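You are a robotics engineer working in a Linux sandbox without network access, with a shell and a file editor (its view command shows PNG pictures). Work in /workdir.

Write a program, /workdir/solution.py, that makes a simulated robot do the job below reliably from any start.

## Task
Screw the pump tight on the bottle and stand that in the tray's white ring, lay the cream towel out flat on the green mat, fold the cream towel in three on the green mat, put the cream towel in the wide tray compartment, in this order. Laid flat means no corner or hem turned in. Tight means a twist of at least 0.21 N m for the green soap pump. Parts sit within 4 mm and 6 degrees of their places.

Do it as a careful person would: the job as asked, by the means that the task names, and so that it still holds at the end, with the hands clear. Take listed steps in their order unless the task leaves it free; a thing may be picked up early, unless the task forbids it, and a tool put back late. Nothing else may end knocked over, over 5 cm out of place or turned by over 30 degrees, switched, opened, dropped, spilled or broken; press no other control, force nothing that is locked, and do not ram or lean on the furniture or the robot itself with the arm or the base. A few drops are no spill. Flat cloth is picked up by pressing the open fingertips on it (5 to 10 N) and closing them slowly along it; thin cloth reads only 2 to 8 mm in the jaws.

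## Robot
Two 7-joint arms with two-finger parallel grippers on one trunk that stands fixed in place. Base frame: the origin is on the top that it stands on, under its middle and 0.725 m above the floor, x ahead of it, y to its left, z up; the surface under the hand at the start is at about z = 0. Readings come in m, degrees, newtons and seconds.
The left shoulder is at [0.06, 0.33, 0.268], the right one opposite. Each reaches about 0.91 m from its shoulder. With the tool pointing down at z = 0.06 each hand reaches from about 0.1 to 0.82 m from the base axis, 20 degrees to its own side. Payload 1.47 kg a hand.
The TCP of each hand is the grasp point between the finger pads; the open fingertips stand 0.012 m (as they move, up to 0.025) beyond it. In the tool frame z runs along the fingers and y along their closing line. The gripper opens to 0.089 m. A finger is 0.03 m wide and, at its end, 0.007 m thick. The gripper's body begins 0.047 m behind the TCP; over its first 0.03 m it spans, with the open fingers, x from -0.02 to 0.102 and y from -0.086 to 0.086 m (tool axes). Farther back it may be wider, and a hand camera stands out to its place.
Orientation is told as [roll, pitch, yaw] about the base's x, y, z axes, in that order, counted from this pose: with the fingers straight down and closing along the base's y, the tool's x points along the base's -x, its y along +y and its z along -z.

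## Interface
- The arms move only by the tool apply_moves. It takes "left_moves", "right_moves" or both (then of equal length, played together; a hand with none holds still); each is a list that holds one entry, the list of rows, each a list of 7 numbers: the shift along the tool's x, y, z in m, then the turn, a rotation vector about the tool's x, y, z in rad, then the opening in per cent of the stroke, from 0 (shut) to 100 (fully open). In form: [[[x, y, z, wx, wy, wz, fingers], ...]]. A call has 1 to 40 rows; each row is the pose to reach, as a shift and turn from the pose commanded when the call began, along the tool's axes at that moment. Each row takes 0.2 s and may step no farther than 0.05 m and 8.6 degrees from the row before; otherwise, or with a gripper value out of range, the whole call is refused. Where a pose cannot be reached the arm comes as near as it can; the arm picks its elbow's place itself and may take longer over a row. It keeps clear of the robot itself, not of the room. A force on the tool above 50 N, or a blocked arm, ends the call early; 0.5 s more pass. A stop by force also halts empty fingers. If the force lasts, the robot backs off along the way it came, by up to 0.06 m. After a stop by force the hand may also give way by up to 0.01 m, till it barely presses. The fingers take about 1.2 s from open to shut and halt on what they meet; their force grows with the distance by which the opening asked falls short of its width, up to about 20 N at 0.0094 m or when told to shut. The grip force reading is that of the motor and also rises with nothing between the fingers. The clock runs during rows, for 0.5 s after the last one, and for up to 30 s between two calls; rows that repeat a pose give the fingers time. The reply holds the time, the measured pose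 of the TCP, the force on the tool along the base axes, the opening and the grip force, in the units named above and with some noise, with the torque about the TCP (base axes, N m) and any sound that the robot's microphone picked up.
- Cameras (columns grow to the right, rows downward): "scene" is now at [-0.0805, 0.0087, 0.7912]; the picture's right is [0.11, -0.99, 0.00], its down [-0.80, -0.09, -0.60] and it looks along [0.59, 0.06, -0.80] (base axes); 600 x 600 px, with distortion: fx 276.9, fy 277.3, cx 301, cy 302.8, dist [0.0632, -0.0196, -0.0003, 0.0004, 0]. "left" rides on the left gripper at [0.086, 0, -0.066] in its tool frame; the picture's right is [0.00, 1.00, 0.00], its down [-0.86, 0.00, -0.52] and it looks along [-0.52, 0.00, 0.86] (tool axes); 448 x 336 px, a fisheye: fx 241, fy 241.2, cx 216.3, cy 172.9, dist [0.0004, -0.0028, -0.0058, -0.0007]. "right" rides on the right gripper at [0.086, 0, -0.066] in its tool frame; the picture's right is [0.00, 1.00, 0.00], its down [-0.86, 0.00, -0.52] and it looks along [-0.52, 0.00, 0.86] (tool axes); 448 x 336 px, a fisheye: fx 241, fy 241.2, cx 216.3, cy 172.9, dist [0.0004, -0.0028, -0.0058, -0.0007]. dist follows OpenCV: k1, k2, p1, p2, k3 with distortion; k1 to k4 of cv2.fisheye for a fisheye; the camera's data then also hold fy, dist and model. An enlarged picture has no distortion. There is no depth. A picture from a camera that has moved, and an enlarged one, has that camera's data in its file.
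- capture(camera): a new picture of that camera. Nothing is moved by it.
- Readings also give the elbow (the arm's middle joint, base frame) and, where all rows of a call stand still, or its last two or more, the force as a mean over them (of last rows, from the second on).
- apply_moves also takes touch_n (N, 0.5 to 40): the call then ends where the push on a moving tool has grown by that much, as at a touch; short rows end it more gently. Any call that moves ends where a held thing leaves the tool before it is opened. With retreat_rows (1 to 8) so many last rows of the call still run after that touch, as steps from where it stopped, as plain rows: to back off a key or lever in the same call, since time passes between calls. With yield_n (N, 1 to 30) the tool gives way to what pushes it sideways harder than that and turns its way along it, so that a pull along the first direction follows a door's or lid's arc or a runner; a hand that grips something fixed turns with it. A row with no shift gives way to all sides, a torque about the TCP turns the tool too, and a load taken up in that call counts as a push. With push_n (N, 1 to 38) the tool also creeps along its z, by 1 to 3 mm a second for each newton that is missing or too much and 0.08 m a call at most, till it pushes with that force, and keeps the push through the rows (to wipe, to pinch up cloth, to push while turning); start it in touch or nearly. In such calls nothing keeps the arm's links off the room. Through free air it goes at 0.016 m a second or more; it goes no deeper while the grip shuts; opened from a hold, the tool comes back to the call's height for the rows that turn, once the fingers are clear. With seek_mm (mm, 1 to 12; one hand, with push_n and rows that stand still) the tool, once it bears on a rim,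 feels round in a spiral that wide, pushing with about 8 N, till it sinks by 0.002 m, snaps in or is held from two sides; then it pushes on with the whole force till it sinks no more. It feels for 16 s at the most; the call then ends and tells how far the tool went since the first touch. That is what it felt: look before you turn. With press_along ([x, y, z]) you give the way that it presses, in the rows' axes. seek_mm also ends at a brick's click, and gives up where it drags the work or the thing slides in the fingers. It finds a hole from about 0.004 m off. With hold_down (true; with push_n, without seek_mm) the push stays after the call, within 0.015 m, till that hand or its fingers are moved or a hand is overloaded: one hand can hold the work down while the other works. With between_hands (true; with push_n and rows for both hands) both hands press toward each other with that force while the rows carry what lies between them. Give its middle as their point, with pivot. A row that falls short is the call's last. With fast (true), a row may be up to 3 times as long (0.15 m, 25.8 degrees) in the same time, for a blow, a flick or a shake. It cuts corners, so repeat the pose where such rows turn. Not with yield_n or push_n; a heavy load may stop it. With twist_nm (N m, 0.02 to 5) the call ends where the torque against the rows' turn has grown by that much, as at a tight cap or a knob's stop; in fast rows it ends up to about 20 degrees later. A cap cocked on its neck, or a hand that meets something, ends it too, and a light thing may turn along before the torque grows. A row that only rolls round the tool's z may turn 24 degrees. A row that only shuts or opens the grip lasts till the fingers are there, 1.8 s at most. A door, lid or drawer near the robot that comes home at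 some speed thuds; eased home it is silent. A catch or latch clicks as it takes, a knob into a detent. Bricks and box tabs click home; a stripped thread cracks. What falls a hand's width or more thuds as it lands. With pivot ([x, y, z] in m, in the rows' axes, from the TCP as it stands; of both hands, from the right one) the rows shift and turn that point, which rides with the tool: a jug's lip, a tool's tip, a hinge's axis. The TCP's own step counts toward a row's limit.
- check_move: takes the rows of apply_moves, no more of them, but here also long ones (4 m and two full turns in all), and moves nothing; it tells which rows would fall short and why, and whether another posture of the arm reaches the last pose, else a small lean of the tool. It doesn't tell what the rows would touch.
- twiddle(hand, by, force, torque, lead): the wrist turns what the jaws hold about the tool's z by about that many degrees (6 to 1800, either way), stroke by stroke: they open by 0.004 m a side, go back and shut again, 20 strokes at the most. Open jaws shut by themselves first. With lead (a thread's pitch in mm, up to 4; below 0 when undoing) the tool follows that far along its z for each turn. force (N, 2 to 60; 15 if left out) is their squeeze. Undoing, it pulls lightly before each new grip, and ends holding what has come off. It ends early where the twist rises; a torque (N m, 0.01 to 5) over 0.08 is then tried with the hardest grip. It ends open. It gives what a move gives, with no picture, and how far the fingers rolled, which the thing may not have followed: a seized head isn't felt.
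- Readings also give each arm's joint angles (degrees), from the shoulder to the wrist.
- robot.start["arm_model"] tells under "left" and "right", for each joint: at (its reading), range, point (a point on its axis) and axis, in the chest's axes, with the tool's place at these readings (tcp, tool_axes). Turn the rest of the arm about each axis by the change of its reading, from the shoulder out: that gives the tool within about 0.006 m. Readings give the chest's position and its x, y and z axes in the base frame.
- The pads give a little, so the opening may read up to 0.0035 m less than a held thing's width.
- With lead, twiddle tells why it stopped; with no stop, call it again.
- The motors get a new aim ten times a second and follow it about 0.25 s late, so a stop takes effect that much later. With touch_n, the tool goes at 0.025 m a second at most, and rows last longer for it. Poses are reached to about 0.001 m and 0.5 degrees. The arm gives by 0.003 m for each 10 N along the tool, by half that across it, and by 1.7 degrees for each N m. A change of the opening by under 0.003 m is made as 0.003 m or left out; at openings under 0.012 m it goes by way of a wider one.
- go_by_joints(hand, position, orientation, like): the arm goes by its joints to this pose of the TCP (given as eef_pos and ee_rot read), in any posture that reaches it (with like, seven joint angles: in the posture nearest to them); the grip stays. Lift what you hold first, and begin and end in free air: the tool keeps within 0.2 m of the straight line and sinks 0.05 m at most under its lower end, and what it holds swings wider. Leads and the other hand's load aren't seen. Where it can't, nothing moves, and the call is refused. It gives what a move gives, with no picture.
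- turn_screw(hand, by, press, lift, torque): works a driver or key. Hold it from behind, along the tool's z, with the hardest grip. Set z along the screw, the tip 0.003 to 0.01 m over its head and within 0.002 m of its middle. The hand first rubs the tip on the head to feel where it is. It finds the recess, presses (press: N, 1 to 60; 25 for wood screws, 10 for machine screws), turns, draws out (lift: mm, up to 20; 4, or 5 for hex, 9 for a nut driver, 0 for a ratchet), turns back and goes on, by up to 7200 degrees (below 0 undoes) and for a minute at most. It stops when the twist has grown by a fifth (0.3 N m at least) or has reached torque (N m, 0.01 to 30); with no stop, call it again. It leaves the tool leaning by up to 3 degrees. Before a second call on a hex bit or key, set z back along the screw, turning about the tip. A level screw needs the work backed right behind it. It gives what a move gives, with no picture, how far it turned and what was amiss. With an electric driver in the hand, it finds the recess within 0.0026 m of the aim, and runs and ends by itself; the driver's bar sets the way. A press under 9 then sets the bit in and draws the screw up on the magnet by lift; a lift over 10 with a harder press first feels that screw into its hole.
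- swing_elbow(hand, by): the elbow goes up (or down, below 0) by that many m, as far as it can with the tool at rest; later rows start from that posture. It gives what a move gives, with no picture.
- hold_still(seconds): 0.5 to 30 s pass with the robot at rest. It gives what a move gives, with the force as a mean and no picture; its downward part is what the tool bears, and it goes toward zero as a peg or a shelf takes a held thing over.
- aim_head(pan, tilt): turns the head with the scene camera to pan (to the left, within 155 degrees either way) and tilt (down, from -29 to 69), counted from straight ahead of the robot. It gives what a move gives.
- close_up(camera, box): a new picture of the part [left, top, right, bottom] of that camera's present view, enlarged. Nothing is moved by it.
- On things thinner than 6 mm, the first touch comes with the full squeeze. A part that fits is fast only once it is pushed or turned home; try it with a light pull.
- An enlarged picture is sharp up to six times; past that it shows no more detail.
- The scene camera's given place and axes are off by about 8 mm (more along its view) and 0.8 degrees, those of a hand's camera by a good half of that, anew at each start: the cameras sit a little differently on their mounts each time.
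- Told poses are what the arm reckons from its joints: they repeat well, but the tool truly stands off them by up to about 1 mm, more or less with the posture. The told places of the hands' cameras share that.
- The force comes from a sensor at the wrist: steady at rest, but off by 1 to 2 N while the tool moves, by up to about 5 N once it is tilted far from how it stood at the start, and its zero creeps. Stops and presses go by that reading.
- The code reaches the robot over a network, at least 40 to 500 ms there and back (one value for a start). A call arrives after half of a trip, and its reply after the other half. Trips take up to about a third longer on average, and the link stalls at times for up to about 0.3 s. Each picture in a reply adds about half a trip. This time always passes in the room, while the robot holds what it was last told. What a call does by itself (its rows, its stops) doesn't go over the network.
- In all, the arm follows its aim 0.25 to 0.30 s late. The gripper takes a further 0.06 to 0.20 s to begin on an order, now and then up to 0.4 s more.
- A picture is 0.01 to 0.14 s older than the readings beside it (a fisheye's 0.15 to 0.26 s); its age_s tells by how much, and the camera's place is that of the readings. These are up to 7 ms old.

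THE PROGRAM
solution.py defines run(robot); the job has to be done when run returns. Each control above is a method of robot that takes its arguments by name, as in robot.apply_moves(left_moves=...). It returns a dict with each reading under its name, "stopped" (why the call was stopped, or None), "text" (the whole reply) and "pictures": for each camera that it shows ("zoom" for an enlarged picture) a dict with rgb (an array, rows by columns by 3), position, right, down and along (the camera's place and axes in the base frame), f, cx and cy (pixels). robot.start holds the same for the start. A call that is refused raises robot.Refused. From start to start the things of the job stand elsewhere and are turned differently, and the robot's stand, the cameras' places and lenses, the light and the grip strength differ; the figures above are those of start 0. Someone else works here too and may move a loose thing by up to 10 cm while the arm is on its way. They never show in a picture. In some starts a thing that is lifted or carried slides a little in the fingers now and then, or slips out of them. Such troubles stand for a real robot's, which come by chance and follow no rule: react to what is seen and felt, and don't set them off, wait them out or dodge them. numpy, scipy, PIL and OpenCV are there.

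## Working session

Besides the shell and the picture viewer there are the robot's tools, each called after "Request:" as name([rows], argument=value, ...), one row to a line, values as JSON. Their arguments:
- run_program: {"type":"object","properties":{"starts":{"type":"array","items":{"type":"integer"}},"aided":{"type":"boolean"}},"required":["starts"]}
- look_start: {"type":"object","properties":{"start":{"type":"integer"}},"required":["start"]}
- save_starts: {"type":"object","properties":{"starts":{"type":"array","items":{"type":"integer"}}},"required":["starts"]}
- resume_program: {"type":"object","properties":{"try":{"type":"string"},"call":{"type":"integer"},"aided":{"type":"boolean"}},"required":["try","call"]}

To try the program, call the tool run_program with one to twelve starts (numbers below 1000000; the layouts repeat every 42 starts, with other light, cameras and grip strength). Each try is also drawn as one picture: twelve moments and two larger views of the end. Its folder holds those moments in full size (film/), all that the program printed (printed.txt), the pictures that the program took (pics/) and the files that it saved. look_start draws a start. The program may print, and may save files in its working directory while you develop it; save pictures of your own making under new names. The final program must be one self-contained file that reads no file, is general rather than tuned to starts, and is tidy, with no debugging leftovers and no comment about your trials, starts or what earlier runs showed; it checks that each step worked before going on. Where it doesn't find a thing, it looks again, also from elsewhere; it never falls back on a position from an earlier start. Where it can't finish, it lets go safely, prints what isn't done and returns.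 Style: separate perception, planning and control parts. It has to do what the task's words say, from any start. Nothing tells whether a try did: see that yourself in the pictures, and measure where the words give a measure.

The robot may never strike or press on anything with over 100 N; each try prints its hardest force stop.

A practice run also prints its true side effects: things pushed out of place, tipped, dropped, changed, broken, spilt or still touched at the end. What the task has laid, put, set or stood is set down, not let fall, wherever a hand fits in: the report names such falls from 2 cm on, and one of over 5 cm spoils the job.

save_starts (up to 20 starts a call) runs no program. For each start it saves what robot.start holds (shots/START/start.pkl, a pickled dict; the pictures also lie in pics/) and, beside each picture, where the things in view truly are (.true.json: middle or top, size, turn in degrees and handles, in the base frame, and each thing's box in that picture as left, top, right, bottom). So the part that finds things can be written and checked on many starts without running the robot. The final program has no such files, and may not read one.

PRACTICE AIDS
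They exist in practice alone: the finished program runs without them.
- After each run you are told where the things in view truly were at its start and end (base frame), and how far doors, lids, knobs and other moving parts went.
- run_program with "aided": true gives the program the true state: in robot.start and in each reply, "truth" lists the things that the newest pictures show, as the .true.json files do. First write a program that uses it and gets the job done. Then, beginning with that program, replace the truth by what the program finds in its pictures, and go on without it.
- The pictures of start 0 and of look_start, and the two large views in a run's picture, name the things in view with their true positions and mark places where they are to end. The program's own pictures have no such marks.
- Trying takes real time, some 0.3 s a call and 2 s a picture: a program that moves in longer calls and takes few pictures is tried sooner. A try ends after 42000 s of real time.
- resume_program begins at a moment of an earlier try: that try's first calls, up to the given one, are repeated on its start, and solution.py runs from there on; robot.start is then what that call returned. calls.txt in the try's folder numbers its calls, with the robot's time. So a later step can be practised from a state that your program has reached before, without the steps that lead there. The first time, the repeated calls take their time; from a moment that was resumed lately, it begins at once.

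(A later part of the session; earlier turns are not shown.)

```bash
cd /workdir; cat src/60_towel.py src/62_laundry.py dev/hooks.py dev/wrap.py dev/quick.py dev/mock.py dev/e12.py dev/e10.py mk.sh
```

```text
# ---------------------------------------------------------------- the job: the towel

LONG_SPAN = TOWEL_SIZE[0] - 0.035
DIAGONAL_SPAN = 0.41


class Cloth:
    """The hands' skills with the towel."""

    def __init__(self, rig, eyes):
        self.rig, self.eyes, self.planner, self.room = rig, eyes, rig.planner, rig.planner.room
        self.site = choose_site(self.room)
        self.seen = None

    def look(self):
        """The towel's outline, seen with the arms out of the way."""
        for hand in HANDS + HANDS[:1]:
            self.rig.rest(hand)
        self.seen = self.eyes.towel()
        if not len(self.seen.points):
            raise Mishap("the towel is not to be seen")
        return self.seen

    def still_there(self):
        if self.seen.differs(self.eyes.towel()):
            raise Mishap("the towel has moved")

    def press(self, hand, pinch):
        """Sets the fingertips on the cloth; gives the way down in the tool's axes."""
        self.rig.carry(hand, pinch.pose(0.055), grip=percent(pinch.opening), step=0.03)
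        self.rig.move(hand, pinch.pose(0.008), step=0.004, touch_n=3)
        return (self.rig.pose(hand)[1].T @ -UP).tolist()

    def pinch(self, hand, pinch, push=8):
        """Pinches the cloth from the hover pose."""
        rig, down = self.rig, self.press(hand, pinch)
        rig.set_fingers([hand], *np.linspace(percent(pinch.opening), 0, 5), push_n=push, press_along=down)
        rig.shift(hand, UP * 0.008)
        if not rig.holds(hand):
            raise Mishap("the fingers closed on nothing")

    def spread(self, hand, pinch):
        """Undoes a pinch: sets the fingertips down and opens them along the cloth."""
        rig = self.rig
        position, axes = rig.pose(hand)
        rig.move(hand, (at_height(position, 0.01), axes), step=0.004, touch_n=2)
        rig.set_fingers([hand], *np.linspace(10, percent(pinch.opening), 5), push_n=4, press_along=(axes.T @ -UP).tolist())
        rig.shift(hand, UP * 0.08, step=0.025)

    def let_go(self, hands):
        rig = self.rig
        rig.set_fingers(hands, 25, 50)
        rig.follow({hand: [(rig.pose(hand)[0] + UP * 0.08, rig.pose(hand)[1])] for hand in hands}, step=0.025)

    def carry(self, scripts, **options):
        """Moves hands that must get through and keep their hold on the cloth."""
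        if not self.rig.follow(scripts, **options) or not all(map(self.rig.holds, scripts)):
            raise Mishap(self.rig.stopped() or "the towel was lost or a pose was out of reach")

    def plan_one(self, ways_of, hands=HANDS):
        """The hand that suits best, its plans and the ways that they follow; or None."""
        options = []
        for hand in hands:
            ways = ways_of(hand)
            plans = self.planner.one(hand, [w.poses for w in ways], self.rig.joints(), [w.cost for w in ways]) if ways else []
            options += [(hand, plans, ways)] if plans else []
        return max(options, key=lambda option: option[1][0].merit, default=None)

    def plan_two(self, choices, from_here=()):
        """The best pair of plans, from choices of (ways for both hands, cost), or None."""
        options = []
        for ways, cost in choices:
            plans = all(ways.values()) and self.planner.both({h: [w.poses for w in ways[h]] for h in HANDS}, self.rig.joints(),
                                                             {h: [w.cost + cost / 2 for w in ways[h]] for h in HANDS}, from_here)
            options += [{h: (plans[h], ways[h][plans[h].index].pinch) for h in HANDS}] if plans else []
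        return max(options, key=lambda option: option["left"][0].merit, default=None)

    def take_with_both(self, chosen, hands=HANDS):
        """Brings the hands over their places and pinches."""
        now = self.rig.joints()
        goals = {hand: chosen[hand][0].joints[0] for hand in HANDS}
        for hand in sorted(hands, key=lambda h: not self.planner.route(OTHER[h], goals[OTHER[h]], {**now, h: goals[h]})):
            self.rig.begin(hand, [chosen[hand][0]], check=False)
        if len(hands) > 1:
            self.still_there()
        for hand in hands:
            self.pinch(hand, chosen[hand][1])

    def stretch(self, limit):
        """Draws the hands apart until the cloth is taut; gives the distance between them."""
        rig = self.rig
        (left, left_axes), (right, right_axes) = rig.pose("left"), rig.pose("right")
        more = unit(left - right) * (limit - np.linalg.norm(left - right)) / 2
        rig.follow({"left": [(left + more, left_axes)], "right": [(right - more, right_axes)]}, step=0.004, touch_n=3)
        return float(np.linalg.norm(rig.pose("left")[0] - rig.pose("right")[0]))

    def lay(self, chosen, span, limit):
        """Lifts the towel with both hands, stretches it and lays it down."""
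        self.carry({hand: chosen[hand][0].poses[2:4] for hand in HANDS}, step=0.03)
        wider = self.site.along * (self.stretch(limit) - 0.002 - span) / 2
        way = {hand: [(p + wider * SIDE[hand], r) for p, r in chosen[hand][0].poses[4:]] for hand in HANDS}
        self.carry({hand: way[hand][:2] for hand in HANDS}, step=0.025, rest=5)
        self.carry({hand: way[hand][2:] for hand in HANDS}, step=0.018)
        if not VAR["spread"]:
            return self.let_go(HANDS)
        for hand in HANDS:
            self.spread(hand, chosen[hand][1])

    def lay_by_hem(self, first, second, style):
        """Lays the towel out by the corners of a long hem that has the cloth to its left; False if the arms can't."""
        pinches = [corner_pinches(self.room, corner, style(corner, unit(corner.point - other.point))) for corner, other in ((first, second), (second, first))]
        choices = [({hand: lay_ways(self.site, hand, pinches[hand != leader], LONG_SPAN, 0.24, sense) for hand in HANDS},
                    0.0 if (leader == "left") == (sense < 0) else 1.5)
                   for leader in HANDS for sense in (1, -1) if SIDE[leader] * (first.point - second.point)[1] > -0.12]
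        chosen = self.plan_two(choices)
        if chosen:
            self.take_with_both(chosen)
            self.lay(chosen, LONG_SPAN, TOWEL_SIZE[0])
        return bool(chosen)

    def lay_by_diagonal(self, corner):
        """Trails the towel from a corner, takes the corner that trails last, and lays it doubled; False if the arms can't."""
        rig, site = self.rig, self.site
        found = self.plan_one(lambda h: trail_ways(site, h, corner_pinches(self.room, corner, WIDE_PINCH)))
        if not found:
            return False
        hand, plans, ways = found
        plan = rig.begin(hand, plans)
        held, other = ways[plan.index].pinch, OTHER[hand]
        self.still_there()
        self.pinch(hand, held)
        self.carry({hand: plan.poses[2:4]}, step=0.03, rest=8)
        self.carry({hand: plan.poses[4:6]}, step=0.02)
        trailed, choices = self.eyes.towel(), []
        if len(trailed.points):
            tail = trailed.far_end(at_height(rig.pose(hand)[0], 0.0), -site.along * SIDE[hand])
            pinches = {hand: [held], other: corner_pinches(self.room, tail, WIDE_PINCH)}
            choices = [({h: lay_ways(site, h, pinches[h], DIAGONAL_SPAN, 0.2, sense) for h in HANDS}, 0.0) for sense in (1, -1)]
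            for way in (way for ways, _ in choices for way in ways[hand]):
                way.poses[:3] = [rig.pose(hand)] * 3
        chosen = self.plan_two(choices, [hand])
        if chosen:
            self.take_with_both(chosen, [other])
            self.lay(chosen, DIAGONAL_SPAN, DIAGONAL_SPAN)
        else:
            self.carry({hand: plan.poses[6:]}, step=0.025)
            self.let_go([hand])
        return True

    def smooth(self, strokes):
        """Makes the longest of the strokes that each hand can make, if they lie apart; False if none."""
        done = {}
        for stroke in strokes:
            if len(done) == 2 or any(np.linalg.norm(stroke[0] - start) < 0.22 for start in done.values()):
                continue
            found = self.plan_one(lambda h: stroke_ways(self.room, *stroke), [h for h in HANDS if h not in done])
            if found:
                hand, plans, ways = found
                plan = self.rig.begin(hand, plans)
                down = self.press(hand, ways[plan.index].pinch)
                self.rig.shift(hand, stroke[1], step=0.006, push_n=4, press_along=down)
                self.rig.move(hand, plan.poses[-1], step=0.025)
                self.rig.rest(hand)
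                done[hand] = stroke[0]
        return bool(done)

    def fold(self, box, end, flap, style):
        """Turns a flap of that length over, from one end of the towel; False if the arms can't."""
        out = box.along * end
        corners = [tip for tip in self.seen.tips(box) if (tip.point - box.centre) @ out > 0]
        crease = box.centre + out * (box.size[0] / 2 - flap)
        ways = [[way for pinch in corner_pinches(self.room, corner, style(corner, out), 3)
                 for way in fold_ways([pinch], out, 2 * (pinch.point - crease) @ out)] for corner in corners]
        chosen = self.plan_two([(dict(zip(HANDS, order)), 0.0) for order in (ways, ways[::-1])])
        if not chosen:
            return False
        self.take_with_both(chosen)
        self.carry({hand: chosen[hand][0].poses[2:-1] for hand in HANDS}, step=0.015, step_angle=5)
        self.rig.set_fingers(HANDS, 20, 35)
        self.rig.follow({hand: chosen[hand][0].poses[-1:] for hand in HANDS}, step=0.012)
        return True

    def stow(self, packet, style):
        """Carries the folded towel into the compartment; False if no arm can."""
        ways = stow_ways(self.room, packet, style)
        found = self.plan_one(lambda hand: ways)
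        if not found:
            return False
        hand = found[0]
        plan = self.rig.begin(hand, found[1])
        self.still_there()
        self.pinch(hand, ways[plan.index].pinch, 10)
        self.carry({hand: plan.poses[2:4]}, step=0.02)
        self.carry({hand: plan.poses[4:5]}, step=0.025, step_angle=6, rest=8)
        self.carry({hand: plan.poses[5:-1]}, step=0.012)
        self.rig.set_fingers([hand], 30, 55)
        self.rig.move(hand, plan.poses[-1], step=0.02)
        return True

    def free_hands(self):
        """Lowers the towel if it is held, and lets go."""
        rig = self.rig
        holding = [hand for hand in HANDS if rig.holds(hand)]
        if holding:
            rig.follow({hand: [(at_height(rig.pose(hand)[0], 0.07), rig.pose(hand)[1])] for hand in holding}, step=0.025)
        low = [hand for hand in HANDS if rig.pose(hand)[0][2] < 0.3]
        if low:
            self.let_go(low)


VAR = {"spread": False, "lay": lambda c, out: SMALL_PINCH, "fold": lambda c, out: SMALL_PINCH, "stow": (0.02, 0, 0.05), "tip": (70, 50, 30, 0)}
FLAT_SHARE = 0.96
FIRST_FLAP = 0.13


class Laundry:
    """Lays the towel out, folds it in three and stows it."""

    def __init__(self, cloth):
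        self.cloth, self.room = cloth, cloth.room
        self.lays = self.strokes = 0

    def on_site(self, box):
        site = self.cloth.site
        return np.linalg.norm(box.centre - site.centre) < 0.04 and abs(wrap(box.yaw - site.yaw, 180)) < 12

    def lies_flat(self, seen):
        box = seen.rectangle()
        return seen.share > FLAT_SHARE and seen.shortfall(Box(box.centre, box.yaw, TOWEL_SIZE)) < 0.014 and self.on_site(box)

    def unfold(self, seen):
        """Opens a towel that lies doubled along its diagonal by the long hem of its upper flap."""
        flaps = seen.flaps()
        if not flaps:
            return False
        notch, ((a, far_a), (b, far_b)) = flaps
        upper = hem_strength(seen.view.picture, notch, notch - a.point) > hem_strength(seen.view.picture, notch, notch - b.point)
        first, second = (a, far_a) if upper else (far_b, b)
        return np.linalg.norm(first.point - second.point) > 0.3 and self.cloth.lay_by_hem(first, second, lambda c, out: WIDE_PINCH)

    def improve(self, seen):
        """Does the one thing that is likeliest to bring the towel nearer to lying flat."""
        cloth = self.cloth
        if seen.share > 0.65 and any(cloth.lay_by_hem(a, b, VAR["lay"]) for _, a, b in seen.long_sides()[:2]):
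            return
        if 0.35 < seen.share < 0.75 and self.unfold(seen):
            return
        if not any(cloth.lay_by_diagonal(corner) for corner in seen.best_corners()[:4]):
            raise Failure("the towel is out of reach")


import pickle as _pk, time as _tm, traceback as _tb
np.set_printoptions(precision=4,suppress=True,linewidth=200)
_LOG=open('log.txt','w')
def log(*a): print(*a,file=_LOG,flush=True)
class Spy:
    def __init__(s,r):
        s._r=r; s.start=r.start; s.Refused=r.Refused; s.n=0; s.t0=_tm.time(); s.truth={}; s.last=r.start; s.keep=[]; s._note(r.start)
    def _note(s,r):
        for t in r.get('truth',[]): s.truth[t['name']]=t
    def __getattr__(s,name):
        f=getattr(s._r,name)
        def call(**k):
            s.n+=1
            try: r=f(**k)
            except s.Refused as e:
                log(f'#{s.n} {name} REFUSED {str(e)[:250]}'); raise
            s._note(r)
            if name in('capture','close_up'):
                pic=r['pictures'][k['camera'] if name=='capture' else 'zoom']
                cv2.imwrite(f'p{s.n:03d}.png',pic['rgb'][:,:,::-1])
                _pk.dump(dict(pic=pic,camera=k['camera'],truth=dict(s.truth),reply={a:b for a,b in s.last.items() if a not in('pictures','text')}),open(f'p{s.n:03d}.pkl','wb'))
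                log(f'#{s.n} {name} {k}')
            elif 'clock' in r:
                s.last=r
                hs=[h for h in HANDS if h+'_moves' in k or k.get('hand')==h] or HANDS
                o={a:b for a,b in k.items() if not a.endswith('_moves') and a not in('position','orientation','like','hand')}
                ex=[x[:170] for x in r['text'].split('\n') if not x.startswith(('left_','right_','clock','chest','head')) and 'joints allow' not in x]
                for h in hs:
                    log(f"#{s.n} {name[:5]} {o or ''} t={r['clock']}/{_tm.time()-s.t0:.0f} {h[0]} p={r[h+'_eef_pos']} r={r[h+'_ee_rot']} F={r[h+'_force']} T={r[h+'_wrist_torque']} g={r[h+'_finger_gap']}/{r[h+'_grasp_force']}".replace(', ',','))
                if ex: log('      >>',ex)
            else: log(f'#{s.n} {name}',r['text'][:250])
            return r
        return call
def tw(spy):
    t=spy.truth.get('cream towel')
    if t: log('   towel',t['own_corners'],t['lies_open'],t['top_z'])
    return t
def tp(spy):
    for n in('green soap pump','ribbed bottle'):
        t=spy.truth.get(n)
        if t: log('   ',n,t['centre'],'yaw',t['yaw'],'tilt',t['tilt'],{k:v for k,v in t.items() if k not in('name','centre','yaw','tilt','size','foot_top_z','box')})
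def true_room(spy):
    room=Room(); T=spy.truth
    room.mat=Box(T['green mat']['top'],T['green mat']['yaw'],T['green mat']['size'])
    t=T['washstand tray']; room.tray=Box(t['centre'],t['yaw'],t['size'][:2])
    if 'ribbed bottle' in T:
        c=T['ribbed bottle']['centre']; room.things['bottle']=np.array([[c[0],c[1],z,r] for z,r in((0.025,0.028),(0.055,0.028),(0.085,0.018))])
    return room
import warnings; warnings.filterwarnings('ignore',message='Gimbal')
def instrument(spy,rig,eyes):
    real=eyes.picture
    def picture(*a,**k):
        p=real(*a,**k); _pk.dump(dict(pic=p.data,cast=p.cast,camera=a[0],truth=dict(spy.truth),pose={h:rig.pose(h) for h in HANDS},joints=rig.joints()),open(f'c{spy.n:03d}.pkl','wb')); return p
    eyes.picture=picture
def show(v):
    if isinstance(v,Pump): return f'Pump(c={v.collar},stem={v.stem},noz={bearing(v.nozzle):.0f},m={v.match:.2f})'
    if isinstance(v,Box): return f'Box({v.centre[:2]},{v.yaw:.1f},{v.size})'
    if isinstance(v,Corner): return f'Corner({v.point[:2]},in={v.inward:.0f},ang={v.angle:.0f},f={v.fault:.1f})'
    if isinstance(v,Outline): return f'Outline(area={v.share:.2f},{[show(c) for c in v.corners]})'
    if isinstance(v,(tuple,list)): return '('+','.join(show(x) for x in v[:6])+')'
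    if isinstance(v,dict): return '{'+','.join(f'{k}:{show(x)}' for k,x in v.items())+'}'
    if isinstance(v,np.ndarray): return str(v) if v.size<5 else '[..]'
    if isinstance(v,float): return f'{v:.4g}'
    return str(v)[:60] if isinstance(v,(int,str,bool,type(None))) else '.'
def trace(obj,names,after=None):
    for name in names.split():
        def wrap_(f,name=name):
            def g(*a,**k):
                log('ENTER',name,show(a))
                try: r=f(*a,**k)
                except Failure as e: log('RAISE',name,repr(e)); raise
                log('LEAVE',name,show(r))
                if after: after()
                return r
            return g
        if isinstance(obj,dict): obj[name]=wrap_(obj[name])
        else: setattr(obj,name,wrap_(getattr(obj,name)))
def true_pump(spy):
    T=spy.truth; P=T.get('green soap pump'); H=T.get('green soap pump head')
    if not P: return
    c=np.array(P['centre'])
    if P['tilt']<30: a=UP
    else:
        a=heading(P['yaw']+90); a=a*np.sign(a@((np.array(H['centre'])-c) if H else heading(T['washstand tray']['yaw'])))
    B=T.get('ribbed bottle',{})
    log('    TRUE collar',c+0.034*a,'stem',a,'tilt',P['tilt'],'yaw',P['yaw'],'| bottle',B.get('centre'),B.get('tilt'),B.get('yaw'))
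def surveyed(spy,eyes):
    if 'green mat' not in spy.truth or 'washstand tray' not in spy.truth: return
    tr=true_room(spy); room=eyes.room
    d=lambda x,y:f'{1000*(x.centre-y.centre)[0]:5.1f} {1000*(x.centre-y.centre)[1]:5.1f} {wrap(x.yaw-y.yaw,180):5.1f}'
    log('SURVEY mat',d(room.mat,tr.mat),'tray',d(room.tray,tr.tray),'true ring',tr.tray.world(*RING_IN_TRAY))
def dump_state(eyes):
    room=eyes.room; b=lambda x:(x.centre.tolist(),x.yaw,x.size.tolist())
    log('STATE',repr(dict(errors={k:v.tolist() for k,v in eyes.errors.items()},casts={k:np.asarray(v).tolist() for k,v in eyes.casts.items()},mat=b(room.mat),tray=b(room.tray),things={k:v.tolist() for k,v in room.things.items()})))
def quick(spy):
    room=true_room(spy); pl=Planner(spy.start,room); rig=Rig(spy,pl); eyes=Eyes(rig)
    for h in HANDS+HANDS[:1]: rig.rest(h)
    p=eyes._capture('scene'); eyes.casts['scene']=colour_cast([p]); p=Picture(p.data,eyes.casts['scene'])
    mat,err=calibrate([('scene',p.axes,p)],room.mat); q=corrected(p,p.axes,err['scene'])
    ch=turn(UP,room.mat.yaw-mat.yaw); q=q.carried(ch,room.mat.centre-ch@mat.centre)
    eyes.errors['scene']=np.r_[p.axes.T@(q.position-p.position),p.axes.T@Rotation.from_matrix(q.axes@p.axes.T).as_rotvec()]
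    instrument(spy,rig,eyes)
    return rig,eyes
def which(robot): return START_OF.get(round(float(robot.start['pictures']['scene']['f']),3),0)
# kinematic stand-in for the robot, for dry runs
exec(open('/workdir/dev/off.py').read())
class Mock:
    class Refused(Exception): pass
    def __init__(s,st):
        s.start=st; s.arms={h:Arm(st,h) for h in HANDS}; s.q={h:np.radians(st[h+'_joint angles']) for h in HANDS}; s.g={h:0.0888 for h in HANDS}; s.t=0; s.n=0; s.short=[]
    def pose(s,h):
        p,a=s.arms[h].forward(s.q[h][None])[:2]; return p[0],a[0]
    def reply(s,stopped=None,text=''):
        s.n+=1; r=dict(clock=round(s.t,1),stopped=stopped,text=text,pictures={})
        for h in HANDS:
            p,a=s.pose(h); r.update({h+'_eef_pos':p.tolist(),h+'_ee_rot':reading_from_axes(a).tolist(),h+'_finger_gap':s.g[h],h+'_force':[0,0,0],h+'_wrist_torque':[0,0,0],h+'_joint angles':np.degrees(s.q[h]).tolist(),h+'_grasp_force':0})
        return r
    def go_by_joints(s,hand,position,orientation,like):
        s.t+=1.5+np.abs(s.q[hand]-np.radians(like)).max()*0.8; s.q[hand]=np.radians(like); return s.reply()
    def hold_still(s,seconds): s.t+=seconds; return s.reply()
    def check_move(s,**k): return dict(text='ok')
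    def apply_moves(s,touch_n=None,push_n=None,press_along=None,**k):
        stopped=None; text=''
        for key,(rows,) in k.items():
            h=key[:-6]; p0,a0=s.pose(h); last=np.zeros(6); assert 1<=len(rows)<=40,len(rows)
            for r in rows:
                r=np.array(r); assert np.linalg.norm(r[:3]-last[:3])<=0.0501 and np.degrees((Rotation.from_rotvec(last[3:6]).inv()*Rotation.from_rotvec(r[3:6])).magnitude())<8.61 and 0<=r[6]<=100,(r,last); last=r[:6]
                p=p0+a0@r[:3]; a=a0@Rotation.from_rotvec(r[3:6]).as_matrix(); s.g[h]=max(0.004,r[6]/100*0.089)
                if touch_n and (p+a[:,2]*tip_reach(s.g[h]))[2]<0.001: stopped='touch'; break
                q,miss=s.arms[h].solve(s.q[h][None],p[None],a[None],8); s.q[h]=q[0]
                if miss[0]>0.004 or s.arms[h].room_in_joints(q)[0]<0: text='out of reach'; s.short.append((s.n,h,p.round(3)))
        s.t+=0.2*len(rows)+0.7
        return s.reply(stopped,text)
def painted(st,room,poly):
    n=900; f=700; pos=room.mat.centre+[0,0,0.8]
    pic=Picture(dict(rgb=np.zeros((n,n,3),np.uint8),f=f,cx=n/2,cy=n/2,position=pos,right=[0,-1,0],down=[-1,0,0],along=[0,0,-1]))
    col=lambda k,l:(np.exp([HUES[k][0],0,HUES[k][1]])*l).tolist()
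    pic.rgb[:]=col(MAT,80); cv2.fillPoly(pic.rgb,[np.round(pic.project(np.array(poly)*[1,1,0]+[0,0,0.004])*16).astype(np.int32)],col(TOWEL,160),shift=4)
    return pic
def setup(s):
    st,T=load(s); room=true_room(T); m=Mock(st); pl=Planner(st,room); rig=Rig(m,pl); rig.reply={**m.reply(),'pictures':st['pictures']}; eyes=Eyes(rig)
    room.things={'bottle':bottle_balls(room.tray.world(*RING_IN_TRAY,TRAY_FLOOR),True)}
    eyes.poly=None; eyes.towel=lambda *a,**k: Outline(painted(st,room,eyes.poly),room.mat.centre,0.36)
    return m,rig,eyes,Cloth(rig,eyes),T
def along(inset,opening): return lambda c,out:(inset,wrap(bearing(out)+90-c.inward,180),opening)
def across(inset,opening): return lambda c,out:(inset,wrap(bearing(out)-c.inward,180),opening)
STY=dict(S=lambda c,o:SMALL_PINCH,W=lambda c,o:WIDE_PINCH,T=lambda c,o:TIP_PINCH,Li=along(0.04,0.04),Lo=along(0.02,0.05),Pi=across(0.04,0.04),Po=across(0.02,0.05))
STOW=dict(a5=(0.02,0,0.05),a8=(0.02,0,0.08),sc=(0.012,90,0.07))
TABLE_={0:'S 0 S a5',2:'S 1 Lo sc',12:'T 0 T a8',29:'Li 1 Pi sc',16:'Lo 0 Lo a5',28:'Pi 1 S0 sc',1:'S 1 T sc',3:'T 1 Lo a8',17:'Lo 1 S a5',36:'W 1 Pi a5',11:'Li 0 Li sc',13:'Po 0 Po a8'}
def run(robot):
    spy=Spy(robot); lay,spread,fold,stow=TABLE_[which(robot)].split(); log('VARIANT',which(robot),lay,spread,fold,stow)
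    if fold=='S0': fold='S'; VAR['tip']=(0,)
    VAR.update(spread=spread=='1',lay=STY[lay])
    try:
        rig,eyes=quick(spy); cl=Cloth(rig,eyes); job=Laundry(cl); log('site',show(cl.site))
        trace(cl,'look lay_by_hem lay_by_diagonal smooth fold stow stretch free_hands',lambda:tw(spy)); trace(job,'unfold')
        real=cl.pinch
        def pinch(hand,p,*a):
            log('PINCH',hand,p.point,p.outlet,p.twist,p.lean); real(hand,p,*a); rig.shift(hand,UP*0.02,rest=1); spy.capture(camera=hand)
        cl.pinch=pinch
        def do(f):
            try: return f(cl.look())
            except Mishap as e: log('MISHAP',e); cl.free_hands()
        now=lambda:rig.reply['clock']
        def opening(seen):
            if seen.share>0.72 and seen.long_sides(): VAR['open']=True
            job.improve(seen); return VAR.get('open')
        while now()<230 and not do(opening): pass
        if not VAR.get('open'): cl.look(); return print('not opened')
        for _ in range(2):
            if now()<270: do(lambda seen:seen.share>0.75 and not job.lies_flat(seen) and cl.smooth(smoothing_strokes(seen)[0]))
        do(lambda seen:cl.fold(seen.rectangle(),1,FIRST_FLAP,STY[fold]))
        def second(seen):
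            box=seen.rectangle().facing(cl.site.yaw); return cl.fold(box,-1,box.size[0]/2,STY[fold])
        do(second)
        globals()['compartment']=lambda tray:Box(cl.site.centre,cl.site.yaw,COMPARTMENT_SIZE[::-1])
        do(lambda seen:cl.stow(seen.rectangle(),STOW[stow]))
        cl.look()
    except Exception as e: log(_tb.format_exc()); print('EXC',repr(e))
def run(robot):
    import os; log(os.getcwd())
    spy=Spy(robot); pl=Planner(robot.start,Room()); rig=Rig(spy,pl); eyes=Eyes(rig)
    try:
        eyes.survey(); surveyed(spy,eyes); dump_state(eyes); instrument(spy,rig,eyes)
        D=Dispenser(rig,eyes)
        def limit():
            true_pump(spy)
            if spy.n>330: raise RuntimeError('limit')
        trace(D,'put_back find_ring find_bottle pick check_hold feel_in seat insert hand_over take_from_above twist tighten stand_in_ring leave_in_ring',limit)
        trace(globals(),'fit_pump find_circles')
        D.run(); surveyed(spy,eyes); print('pump done',rig.reply['clock'],spy.n)
    except Exception as e: log(_tb.format_exc()); print('EXC',repr(e))
#!/bin/bash
# mk.sh experiment.py : library + hooks + experiment
cd /workdir; cat src/[0-8]*.py dev/hooks.py "$@" > solution.py; python3 -m py_compile solution.py && date
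```

```bash
cd /workdir; cat src/20_pic.py src/21_scene.py src/30_arm.py; cat dev/off.py
```

```text
# ---------------------------------------------------------------- perception: pictures

# Hues of the surfaces under neutral light, as log(red / green) and log(blue / green).
MAT, TABLE, TRAY, TOWEL, WHITE, PUMP, OTHER_HUE = range(7)
HUES = np.array([(-0.42, -0.22), (-0.20, 0.16), (0.155, -0.345), (0.03, -0.125), (0.0, 0.01), (-1.0, -0.9)])


def hue_of(rgb):
    level = np.log(np.asarray(rgb, np.float32) + 3.0)
    return np.stack([level[..., 0] - level[..., 1], level[..., 2] - level[..., 1]], -1)


def colour_cast(pictures):
    """The shift of hue that the light and a camera add, judged from the mat, the table and the tray."""
    pixels = np.concatenate([cv2.blur(p.rgb, (5, 5))[::3, ::3].reshape(-1, 3) for p in pictures])
    hues = hue_of(pixels[pixels.max(-1) > 35])
    counts = np.histogram2d(*hues.T, bins=200, range=[[-1.005, 0.995]] * 2)[0]
    density = np.sqrt(ndimage.gaussian_filter(counts, 2.5))
    shifts = np.stack(np.indices((57, 57)), -1).reshape(-1, 2) * 0.01 - 0.28
    mat, table, tray = (ndimage.map_coordinates(density, ((shifts + HUES[k] + 1) * 100).T, order=1) for k in (MAT, TABLE, TRAY))
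    return shifts[np.argmax(np.sqrt(mat * table) + 0.3 * tray)]


class Picture:
    """A picture with its camera."""

    def __init__(self, data, cast=(0.0, 0.0)):
        self.data, self.cast = data, np.asarray(cast, np.float32)
        self.rgb, self.f = data["rgb"], data["f"]
        self.position = np.asarray(data["position"], float)
        self.axes = np.array([data["right"], data["down"], data["along"]], float).T
        self.focal = np.array([data["f"], data.get("fy", data["f"])])
        self.middle = np.array([data["cx"], data["cy"]])
        self.dist, self.fisheye = data.get("dist"), data.get("model") == "fisheye"

    def placed(self, position, axes):
        place = {"position": position, "right": axes[:, 0], "down": axes[:, 1], "along": axes[:, 2]}
        return Picture({**self.data, **place}, self.cast)

    def carried(self, change, shift):
        """The same camera after a rigid motion."""
        return self.placed(change @ self.position + shift, change @ self.axes)

    def project(self, points):
        x, y, z = np.moveaxis((np.asarray(points, float) - self.position) @ self.axes, -1, 0)
        k = self.dist
        if self.fisheye:
            radius = np.hypot(x, y) + 1e-12
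            angle = np.arctan2(radius, z)
            square = np.minimum(angle, 1.3) ** 2
            scale = angle * (1 + square * (k[0] + square * (k[1] + square * (k[2] + square * k[3])))) / radius
            u, v = x * scale, y * scale
        else:
            u, v = x / np.maximum(z, 1e-3), y / np.maximum(z, 1e-3)
            if k is not None:
                square = np.minimum(u * u + v * v, 2.5)
                scale = 1 + square * (k[0] + square * (k[1] + square * k[4]))
                u, v = (u * scale + 2 * k[2] * u * v + k[3] * (square + 2 * u * u),
                        v * scale + 2 * k[3] * u * v + k[2] * (square + 2 * v * v))
        return np.stack([u, v], -1) * self.focal + self.middle

    def sample(self, points, image=None):
        """Values seen at a grid of points; zero where they are out of view."""
        uv = np.clip(self.project(points), -1e4, 1e4).astype(np.float32)
        image = self.rgb.astype(np.float32) if image is None else image
        return cv2.remap(image, uv[..., 0], uv[..., 1], cv2.INTER_LINEAR)

    def hues(self, colours):
        return hue_of(colours) - self.cast

    def surfaces(self, colours):
        """Which surface each colour belongs to."""
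        hues = self.hues(colours)
        distance = np.linalg.norm(hues[..., None, :] - HUES, axis=-1)
        kind = np.where((distance.min(-1) < 0.16) & (colours.max(-1) > 24), distance.argmin(-1), OTHER_HUE)
        return np.where((hues[..., 0] < -0.62) & (hues[..., 1] < -0.55) & (colours[..., 1] > 18), PUMP, kind)


class TopView:
    """A picture laid on a level plane: rows run along x, columns along y."""

    def __init__(self, picture, centre, radius, cell, height=0.0):
        self.picture, self.cell = picture, cell
        ticks = np.arange(-round(radius / cell), round(radius / cell) + 1) * cell
        self.origin = np.array([centre[0] + ticks[0], centre[1] + ticks[0], height])
        self.points = self.place(np.stack(np.indices((len(ticks), len(ticks))), -1))
        self.colours = picture.sample(self.points, cv2.GaussianBlur(picture.rgb.astype(np.float32), (0, 0), 0.8))
        self.kind = picture.surfaces(self.colours)

    def place(self, cells):
        cells = np.asarray(cells, float)
        return self.origin + np.concatenate([cells * self.cell, 0 * cells[..., :1]], -1)

    def at(self, field, points):
        cells = (np.asarray(points)[..., :2] - self.origin[:2]) / self.cell
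        return ndimage.map_coordinates(field, np.moveaxis(cells, -1, 0), order=1)


def behind_balls(eye, points, balls):
    """Which points have one of the balls (x, y, z, radius) between them and the eye."""
    sight, hidden = unit(points - eye).astype(np.float32), np.zeros(points.shape[:-1], bool)
    for ball in balls:
        offset = ball[:3] - eye
        hidden |= sight @ offset.astype(np.float32) > np.sqrt(max(offset @ offset - ball[3] ** 2, 0.0))
    return hidden


# ---------------------------------------------------------------- perception: the mat, the tray and the cameras

MAT_SIZE = np.array([0.5, 0.4])
TRAY_SIZE = np.array([0.26, 0.32])
TRAY_HEIGHT = 0.02
TRAY_FLOOR = 0.005
MOUNT_ERROR = {"scene": (0.008, 0.014), "left": (0.0045, 0.008), "right": (0.0045, 0.008)}
ARM_ERROR = (0.0005, 0.001)


def find_rectangle(pictures, size, height, inside, outside):
    """The rectangle that best parts one surface from those around it, and the share of it that was seen."""
    cell, votes = 0.005, 0.0
    for picture in pictures:
        view = TopView(picture, [0.35, 0.0], 0.8, cell, height)
        votes = votes + np.float32(view.kind == inside) - np.float32(np.isin(view.kind, outside))
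    votes = np.clip(votes, -1, 1).astype(np.float32)
    offsets = np.stack(np.indices((141, 141)), -1) * cell - 0.35
    found = []
    for yaw in range(0, 180, 3):
        depth = Box([0, 0], yaw, size).distance(offsets)
        shape = np.float32(depth < 0) - np.float32((depth >= 0) & (depth < 0.03))
        score = cv2.filter2D(votes, -1, shape, borderType=cv2.BORDER_CONSTANT)
        found.append((score.max(), yaw, np.unravel_index(score.argmax(), score.shape)))
    _, yaw, peak = max(found)
    box = Box(view.place(peak), yaw, size)
    return box, float(np.mean(votes[box.distance(view.points) < 0]))


def sides(box):
    """Middle, outward normal and length of each side."""
    return [(box.centre + sign * normal * depth / 2, sign * normal, length) for sign in (1, -1)
            for normal, depth, length in ((box.along, *box.size), (box.across, *box.size[::-1]))]


def edge_points(picture, middle, normal, length, reach, inside, outside):
    """Points along a side, within `reach` of it, where one surface gives way to another."""
    along = np.linspace(-0.5, 0.5, 31)[:, None, None] * (length - 0.035) * np.cross(UP, normal)
    across = np.linspace(-1, 1, 61)[:, None] * (reach + 0.008) * normal
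    grid = middle + along + across
    colours = sum(picture.sample(grid + np.cross(UP, normal) * shift) for shift in (-0.003, 0, 0.003)) / 3
    kind, span, points = picture.surfaces(colours), int(round(30 * 0.008 / (reach + 0.008))), []
    for row, kinds, line in zip(colours, kind, grid):
        fit = np.cumsum(kinds == inside) - np.cumsum(np.isin(kinds, outside))
        k = int(np.mean(np.flatnonzero(fit == fit.max())))
        if not span <= k < len(row) - span:
            continue
        before, after = slice(k - span, k - span // 2), slice(k + span // 2 + 1, k + span + 1)
        if np.all(kinds[before] == inside) and np.all(np.isin(kinds[after], outside)):
            a, b = row[before].mean(0), row[after].mean(0)
            share = (row[k - span:k + span + 1] - b) @ (a - b) / ((a - b) @ (a - b))
            points.append(line[k - span] + (line[1] - line[0]) * (share.sum() - 0.5))
    return np.array(points).reshape(-1, 3)


def corrected(picture, mount, error):
    """The picture with its camera shifted and turned by an error that is given in the mount's axes."""
    change = Rotation.from_rotvec(mount @ error[3:]).as_matrix()
    return picture.placed(picture.position + mount @ error[:3], change @ picture.axes)


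def calibrate(shots, mat):
    """Fits the mat's place and each camera's mounting error to the mat's edges in (camera, mount, picture) shots."""
    cameras = list(MOUNT_ERROR)
    spread = np.concatenate([[0.05, 0.05, 5.0]] + [np.repeat(MOUNT_ERROR[c], 3) for c in cameras]
                            + [np.repeat(ARM_ERROR, 3)] * len(shots))

    def unpack(x):
        x = x * spread
        errors = x[3:].reshape(-1, 6)
        placed = [corrected(picture, mount, errors[cameras.index(camera)] + errors[3 + i])
                  for i, (camera, mount, picture) in enumerate(shots)]
        return Box(mat.centre[:2] + x[:2], mat.yaw + x[2], mat.size), dict(zip(cameras, errors)), placed

    def misses(x, rays):
        box, _, placed = unpack(x)
        out = [x]
        for picture, seen in zip(placed, rays):
            for (middle, normal, _), ray in zip(sides(box), seen):
                plane = unit(np.cross(middle - picture.position, np.cross(UP, normal)))
                miss = ray @ picture.axes.T @ plane / 0.0012
                out.append(miss / (1 + miss ** 2 / 4) ** 0.35)
        return np.concatenate(out)

    x = np.zeros(len(spread))
    for reach in (0.035, 0.012, 0.006):
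        box, _, placed = unpack(x)
        rays = [[unit(edge_points(p, *side, reach, MAT, [TABLE]) - p.position) @ p.axes for side in sides(box)]
                for p in placed]
        x = optimize.least_squares(misses, x, args=(rays,), max_nfev=12).x
    return unpack(x)[:2]


def refine_tray(pictures, tray):
    """Fits the tray to its outline, which is the top of a wall seen from within and the foot of one seen from outside."""
    for reach in (0.016, 0.006):
        rows, misses = [np.diag([0.02, 0.02, 0.002])], [np.zeros(3)]
        for picture, (middle, normal, length) in itertools.product(pictures, sides(tray)):
            height = 0.0 if (picture.position - middle) @ normal > 0 else TRAY_HEIGHT
            points = edge_points(picture, middle + UP * height, normal, length - 0.02, reach, TRAY, [MAT, TABLE])
            lever = np.cross(points - tray.centre, normal)[:, 2]
            rows.append(np.column_stack([np.tile(normal[:2], (len(points), 1)), lever]))
            misses.append((points - middle) @ normal)
        rows, misses = np.vstack(rows), np.concatenate(misses)
        step = optimize.least_squares(lambda x: rows @ x - misses, np.zeros(3), loss="soft_l1", f_scale=0.001).x
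        tray = Box(tray.centre[:2] + step[:2], tray.yaw + np.degrees(step[2]), tray.size)
    return tray


# ---------------------------------------------------------------- planning: the arms

# Balls that cover the right arm: (link, x, y, z, radius), from the shoulder with all joints at zero.
ARM_BALLS = np.array([
    (0, 0, 0, -0.235, 0.060), (0, 0, 0, -0.160, 0.052), (1, 0, 0, -0.080, 0.052), (1, 0, 0, 0.000, 0.058),
    (2, 0, 0.085, 0.000, 0.055), (2, 0, 0.080, 0.105, 0.052), (2, 0, 0, 0.130, 0.055), (2, 0, 0, 0.210, 0.050),
    (3, 0.045, 0, 0.285, 0.062), (4, 0.050, -0.085, 0.293, 0.052), (4, -0.010, -0.075, 0.385, 0.050),
    (4, -0.025, 0, 0.420, 0.050), (4, -0.025, 0, 0.490, 0.046), (5, -0.025, -0.050, 0.555, 0.042),
    (5, -0.025, -0.055, 0.635, 0.044), (6, -0.025, 0.010, 0.635, 0.048), (6, -0.101, 0, 0.635, 0.048),
    (6, -0.101, 0, 0.705, 0.044)])
# Balls that cover a gripper and its camera: (x, y, z, radius) in the tool frame.
HAND_BALLS = np.array([
    (0, 0, -0.125, 0.040), (0, 0, -0.075, 0.030), (0.048, 0, -0.095, 0.022), (0.084, 0, -0.073, 0.024),
    (0, 0.050, -0.062, 0.022), (0, -0.050, -0.062, 0.022), (0, 0.025, -0.020, 0.017), (0, -0.025, -0.020, 0.017)])
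BALL_RADII = np.r_[ARM_BALLS[:, 4], HAND_BALLS[:, 3]]
KEPT_RADII = BALL_RADII + 0.017 * (np.arange(len(BALL_RADII)) < 4)          # as the other arm has to keep off them
FIRST_HAND_BALL = len(ARM_BALLS)
FIRST_WRIST_BALL = FIRST_HAND_BALL - 4
FIRST_ELBOW_BALL = 8
# The head's pole with its bracket: (x, y, z, radius).
POLE_BALLS = np.array([(0, 0, 0.03, 0.045), (0, 0, 0.09, 0.04), (0.04, 0, 0.125, 0.026)]
                      + [(-0.01 - 0.17 * z, 0, z, 0.028) for z in np.arange(0.18, 0.7, 0.05)]
                      + [(-0.13, 0, 0.78, 0.09)])
READY_POSTURE = np.radians([0, -32, 0, 118, 0, 94, 0])
REST_POSTURE = np.radians([0, -32, 0, 100, 0, 40, 0])


def ball_gaps(a, radii_a, b, radii_b):
    """Smallest gap between two sets of balls; the leading axes are batches."""
    distance = np.linalg.norm(a[..., :, None, :] - b[..., None, :, :], axis=-1)
    return (distance - radii_a[:, None] - radii_b[None, :]).min(axis=(-1, -2))


class Arm:
    """Kinematics of one arm. Every method works on a batch of joint vectors."""

    def __init__(self, start, hand):
        model = start["arm_model"][hand]
        chest, origin = np.array(start["chest axes"]).T, np.array(start["chest position"])
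        self.hand = hand
        self.limits = np.radians(model["range"])
        self.balls_at_zero = np.zeros((len(ARM_BALLS), 3))
        self._describe(np.array(model["point"]) @ chest.T + origin, np.array(model["axis"]) @ chest.T,
                       chest @ model["tcp"] + origin, chest @ np.array(model["tool_axes"]).T)
        tcp, axes, points, directions, _ = self.forward(-np.radians([model["at"]]))
        self._describe(points[0], directions[0], tcp[0], axes[0])
        self.shoulder = self.points[0]
        self.balls_at_zero = self.shoulder + ARM_BALLS[:, 1:4] * [1, -SIDE[hand], 1]

    def _describe(self, points, directions, tcp, axes):
        self.points, self.directions, self.tcp = points, unit(directions), tcp
        self.axes = Rotation.from_matrix(axes).as_matrix()
        self.cross = np.array([np.cross(np.eye(3), d) for d in self.directions])

    def forward(self, q):
        """TCP, tool axes, joint points, joint axes and the frames of the links."""
        rotation, shift = np.tile(np.eye(3), (len(q), 1, 1)), np.zeros((len(q), 3))
        points, directions, frames = [], [], []
        for i, k in enumerate(self.cross):
            frames.append((rotation, shift))
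            points.append(rotation @ self.points[i] + shift)
            directions.append(rotation @ self.directions[i])
            angle = q[:, i, None, None]
            rotation = rotation @ (np.eye(3) + np.sin(angle) * k + (1 - np.cos(angle)) * (k @ k))
            shift = points[-1] - rotation @ self.points[i]
        return rotation @ self.tcp + shift, rotation @ self.axes, np.stack(points, 1), np.stack(directions, 1), frames

    def balls(self, q):
        tcp, axes, _, _, frames = self.forward(q)
        arm = [frames[int(link)][0] @ centre + frames[int(link)][1]
               for link, centre in zip(ARM_BALLS[:, 0], self.balls_at_zero)]
        hand = tcp[:, None] + HAND_BALLS[:, :3] @ axes.transpose(0, 2, 1)
        return np.concatenate([np.stack(arm, 1), hand], 1)

    def solve(self, q, position, axes, rounds):
        """Least joint motion from q towards a pose; gives the joints and the miss that is left."""
        for _ in range(rounds):
            tcp, now, points, directions, _ = self.forward(q)
            spin = Rotation.from_matrix(axes @ now.transpose(0, 2, 1)).as_rotvec()
            error = np.concatenate([position - tcp, 0.25 * spin], 1)
            jacobian = np.concatenate([np.cross(directions, tcp[:, None] - points), 0.25 * directions], 2)
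            gram = jacobian.transpose(0, 2, 1) @ jacobian + 2e-4 * np.eye(6)
            change = (jacobian @ np.linalg.solve(gram, error[..., None]))[..., 0]
            q = q + change / np.maximum(1.0, np.abs(change).max(1, keepdims=True) / 0.5)
        return q, np.linalg.norm(error, axis=1)

    def postures(self, positions, axes):
        """Postures with the elbow swung variously for each pose, and the pose that each belongs to."""
        swings = np.radians([-100, -70, -40, -15, 15, 40, 70, 100])
        owner = np.repeat(np.arange(len(positions)), len(swings))
        swing = np.tile(swings, len(positions))
        positions, axes = positions[owner], axes[owner]
        wrist = positions - 0.2 * axes[:, :, 2] - self.shoulder
        sense = self.directions[0, 2]
        azimuth = np.arctan2(wrist[:, 1], wrist[:, 0])
        roll = np.arctan2(axes[:, 1, 0], axes[:, 0, 0]) - azimuth
        far = np.clip((np.linalg.norm(wrist[:, :2], axis=1) - 0.3) / 0.35, 0, 1)
        q = np.stack([sense * (azimuth + swing * (1 - 0.7 * far)), -0.6 + 1.2 * far, -sense * swing * 0.8,
                      2.3 - 1.5 * far, 0 * far, 1.3 + 0 * far, -sense * wrap(roll, 2 * np.pi)], 1)
        q, miss = self.solve(q, positions, axes, 24)
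        q = wrap(q, 2 * np.pi)
        good = (miss < 1e-3) & (self.room_in_joints(q) > 0.03) & (np.abs(q[:, 4]) < 2.6)
        return q[good], owner[good]

    def room_in_joints(self, q):
        room = np.minimum(q - self.limits[:, 0], self.limits[:, 1] - q)
        return np.minimum(room.min(1), q[:, 3] - 0.12)

    def clearance(self, balls):
        """Smallest gap of the arm to itself, the pole and the table."""
        radii, elbow, wrist, hand = BALL_RADII, FIRST_ELBOW_BALL, FIRST_WRIST_BALL, FIRST_HAND_BALL
        gaps = [ball_gaps(balls[:, wrist:], radii[wrist:], balls[:, :elbow], radii[:elbow]),
                ball_gaps(balls[:, hand:], radii[hand:], balls[:, elbow:wrist + 2], radii[elbow:wrist + 2]) + 0.01,
                ball_gaps(balls[:, 4:], radii[4:], POLE_BALLS[:, :3], POLE_BALLS[:, 3]),
                (balls[:, 4:hand, 2] - radii[4:hand]).min(1) - 0.01,
                (balls[:, hand:-2, 2] - radii[hand:-2]).min(1) + 0.005]
        return np.min(gaps, axis=0)


# offline helper: loads the library
import glob,pickle,json,sys
src=''.join(open(f).read() for f in sorted(glob.glob('/workdir/src/[0-8]*.py')))
exec(compile(src,'lib','exec'),globals())
np.set_printoptions(precision=4,suppress=True,linewidth=200)
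def load(s):
    st=pickle.load(open(f'/workdir/shots/{s}/start.pkl','rb')); T={}
    for f in sorted(glob.glob(f'/workdir/shots/{s}/pics/*.true.json')):
        d=json.load(open(f))
        for t in (d if isinstance(d,list) else d.get('things',d.get('truth',[]))): T[t['name']]=t
    return st,T
def true_room(T):
    room=Room()
    room.mat=Box(T['green mat']['top'],T['green mat']['yaw'],T['green mat']['size'])
    t=T['washstand tray']; room.tray=Box(t['centre'],t['yaw'],t['size'][:2])
    if 'ribbed bottle' in T:
        c=T['ribbed bottle']['centre']; room.things['bottle']=np.array([[c[0],c[1],z,r] for z,r in((0.025,0.028),(0.055,0.028),(0.085,0.018))])
    return room
def why(arm,room,q):
    b=arm.balls(q); radii, elbow, wrist, hand = BALL_RADII, FIRST_ELBOW_BALL, FIRST_WRIST_BALL, FIRST_HAND_BALL
    return dict(wrist_base=ball_gaps(b[:, wrist:], radii[wrist:], b[:, :elbow], radii[:elbow]),
      hand_fore=ball_gaps(b[:, hand:], radii[hand:], b[:, elbow:wrist + 2], radii[elbow:wrist + 2]) + 0.01,
      pole=ball_gaps(b[:, 4:], radii[4:], POLE_BALLS[:, :3], POLE_BALLS[:, 3]),room=room.gap(b),joints=arm.room_in_joints(q))
def loadpic(f,fix=True):
    d=pickle.load(open(f,'rb')); p=Picture(d['pic']); p=Picture(d['pic'],colour_cast([p])); T=d['truth']
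    if fix:
        room=true_room(T); mat,err=calibrate([(d['camera'],p.axes,p)],room.mat); p=corrected(p,p.axes,err[d['camera']])
        ch=turn(UP,room.mat.yaw-mat.yaw); p=p.carried(ch,room.mat.centre-ch@mat.centre)
    return p,T
def draw_outline(o,scale=0.6):
    im=np.clip(o.view.colours*1.4,0,255).astype(np.uint8)[:,:,::-1].copy()
    f=lambda P:tuple(int(round(v)) for v in((np.asarray(P)[:2]-o.view.origin[:2])/o.view.cell)[::-1])
    im[o.unseen]=im[o.unseen]//2+np.array([100,0,0],np.uint8)
    for q in o.points[::2]: cv2.circle(im,f(q),0,(0,255,255),-1)
    for c in o.corners: cv2.line(im,f(c.point),f(c.point+heading(c.inward)*0.025),(0,0,255),2)
    for h in o.hems()[:1]: cv2.line(im,f(h.corners[0].point),f(h.corners[1].point),(0,255,0),1)
    im=im[::-1,::-1].copy(); n=len(im)
    for c in o.corners:
        x,y=f(c.point); cv2.putText(im,f'{c.fault:.1f}',(n-x,n-y),0,0.6,(255,255,255),2)
    return im
def loadc(f):
    d=pickle.load(open(f,'rb')); return Picture(d['pic'],d['cast']),d
def outline_of(f):
    p,D=loadc(f); room=true_room(D['truth']); st,_=load(0)
    class E: pass
    e=E(); e.rig=E(); e.rig.joints=lambda:D['joints']; e.planner=Planner(st,room)
    return Outline(p,room.mat.centre,0.36,Eyes.hidden(e,p,'scene')),D
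def sheet(files,out,size=380,cols=4,half=0.28):
    ims=[]
    for f in files:
        o,D=outline_of(f); im=draw_outline(o); n=len(im); t=D['truth']['cream towel']
        px=lambda c:tuple(int(n-v) for v in((np.array(c)[:2]-o.view.origin[:2])/o.view.cell)[::-1])
        for k,c in enumerate(t['own_corners']): cv2.circle(im,px(c),3,(255,0,255),-1); cv2.putText(im,str(k),(px(c)[0]-14,px(c)[1]+14),0,0.5,(255,0,255),2)
        c=px(o.points.mean(0)); r=int(half/o.view.cell); im=cv2.copyMakeBorder(im,r,r,r,r,cv2.BORDER_CONSTANT)[c[1]:c[1]+2*r,c[0]:c[0]+2*r]
        im=cv2.resize(im,(size,size),interpolation=cv2.INTER_AREA)
        cv2.putText(im,f"{f.split('start')[1][:-4]} {o.share:.2f}/{t['lies_open']}",(3,14),0,0.5,(0,255,255),1); ims.append(im)
    ims+=[np.zeros_like(ims[0])]*(-len(ims)%cols)
    cv2.imwrite(out,np.vstack([np.hstack(ims[i:i+cols]) for i in range(0,len(ims),cols)]))
```

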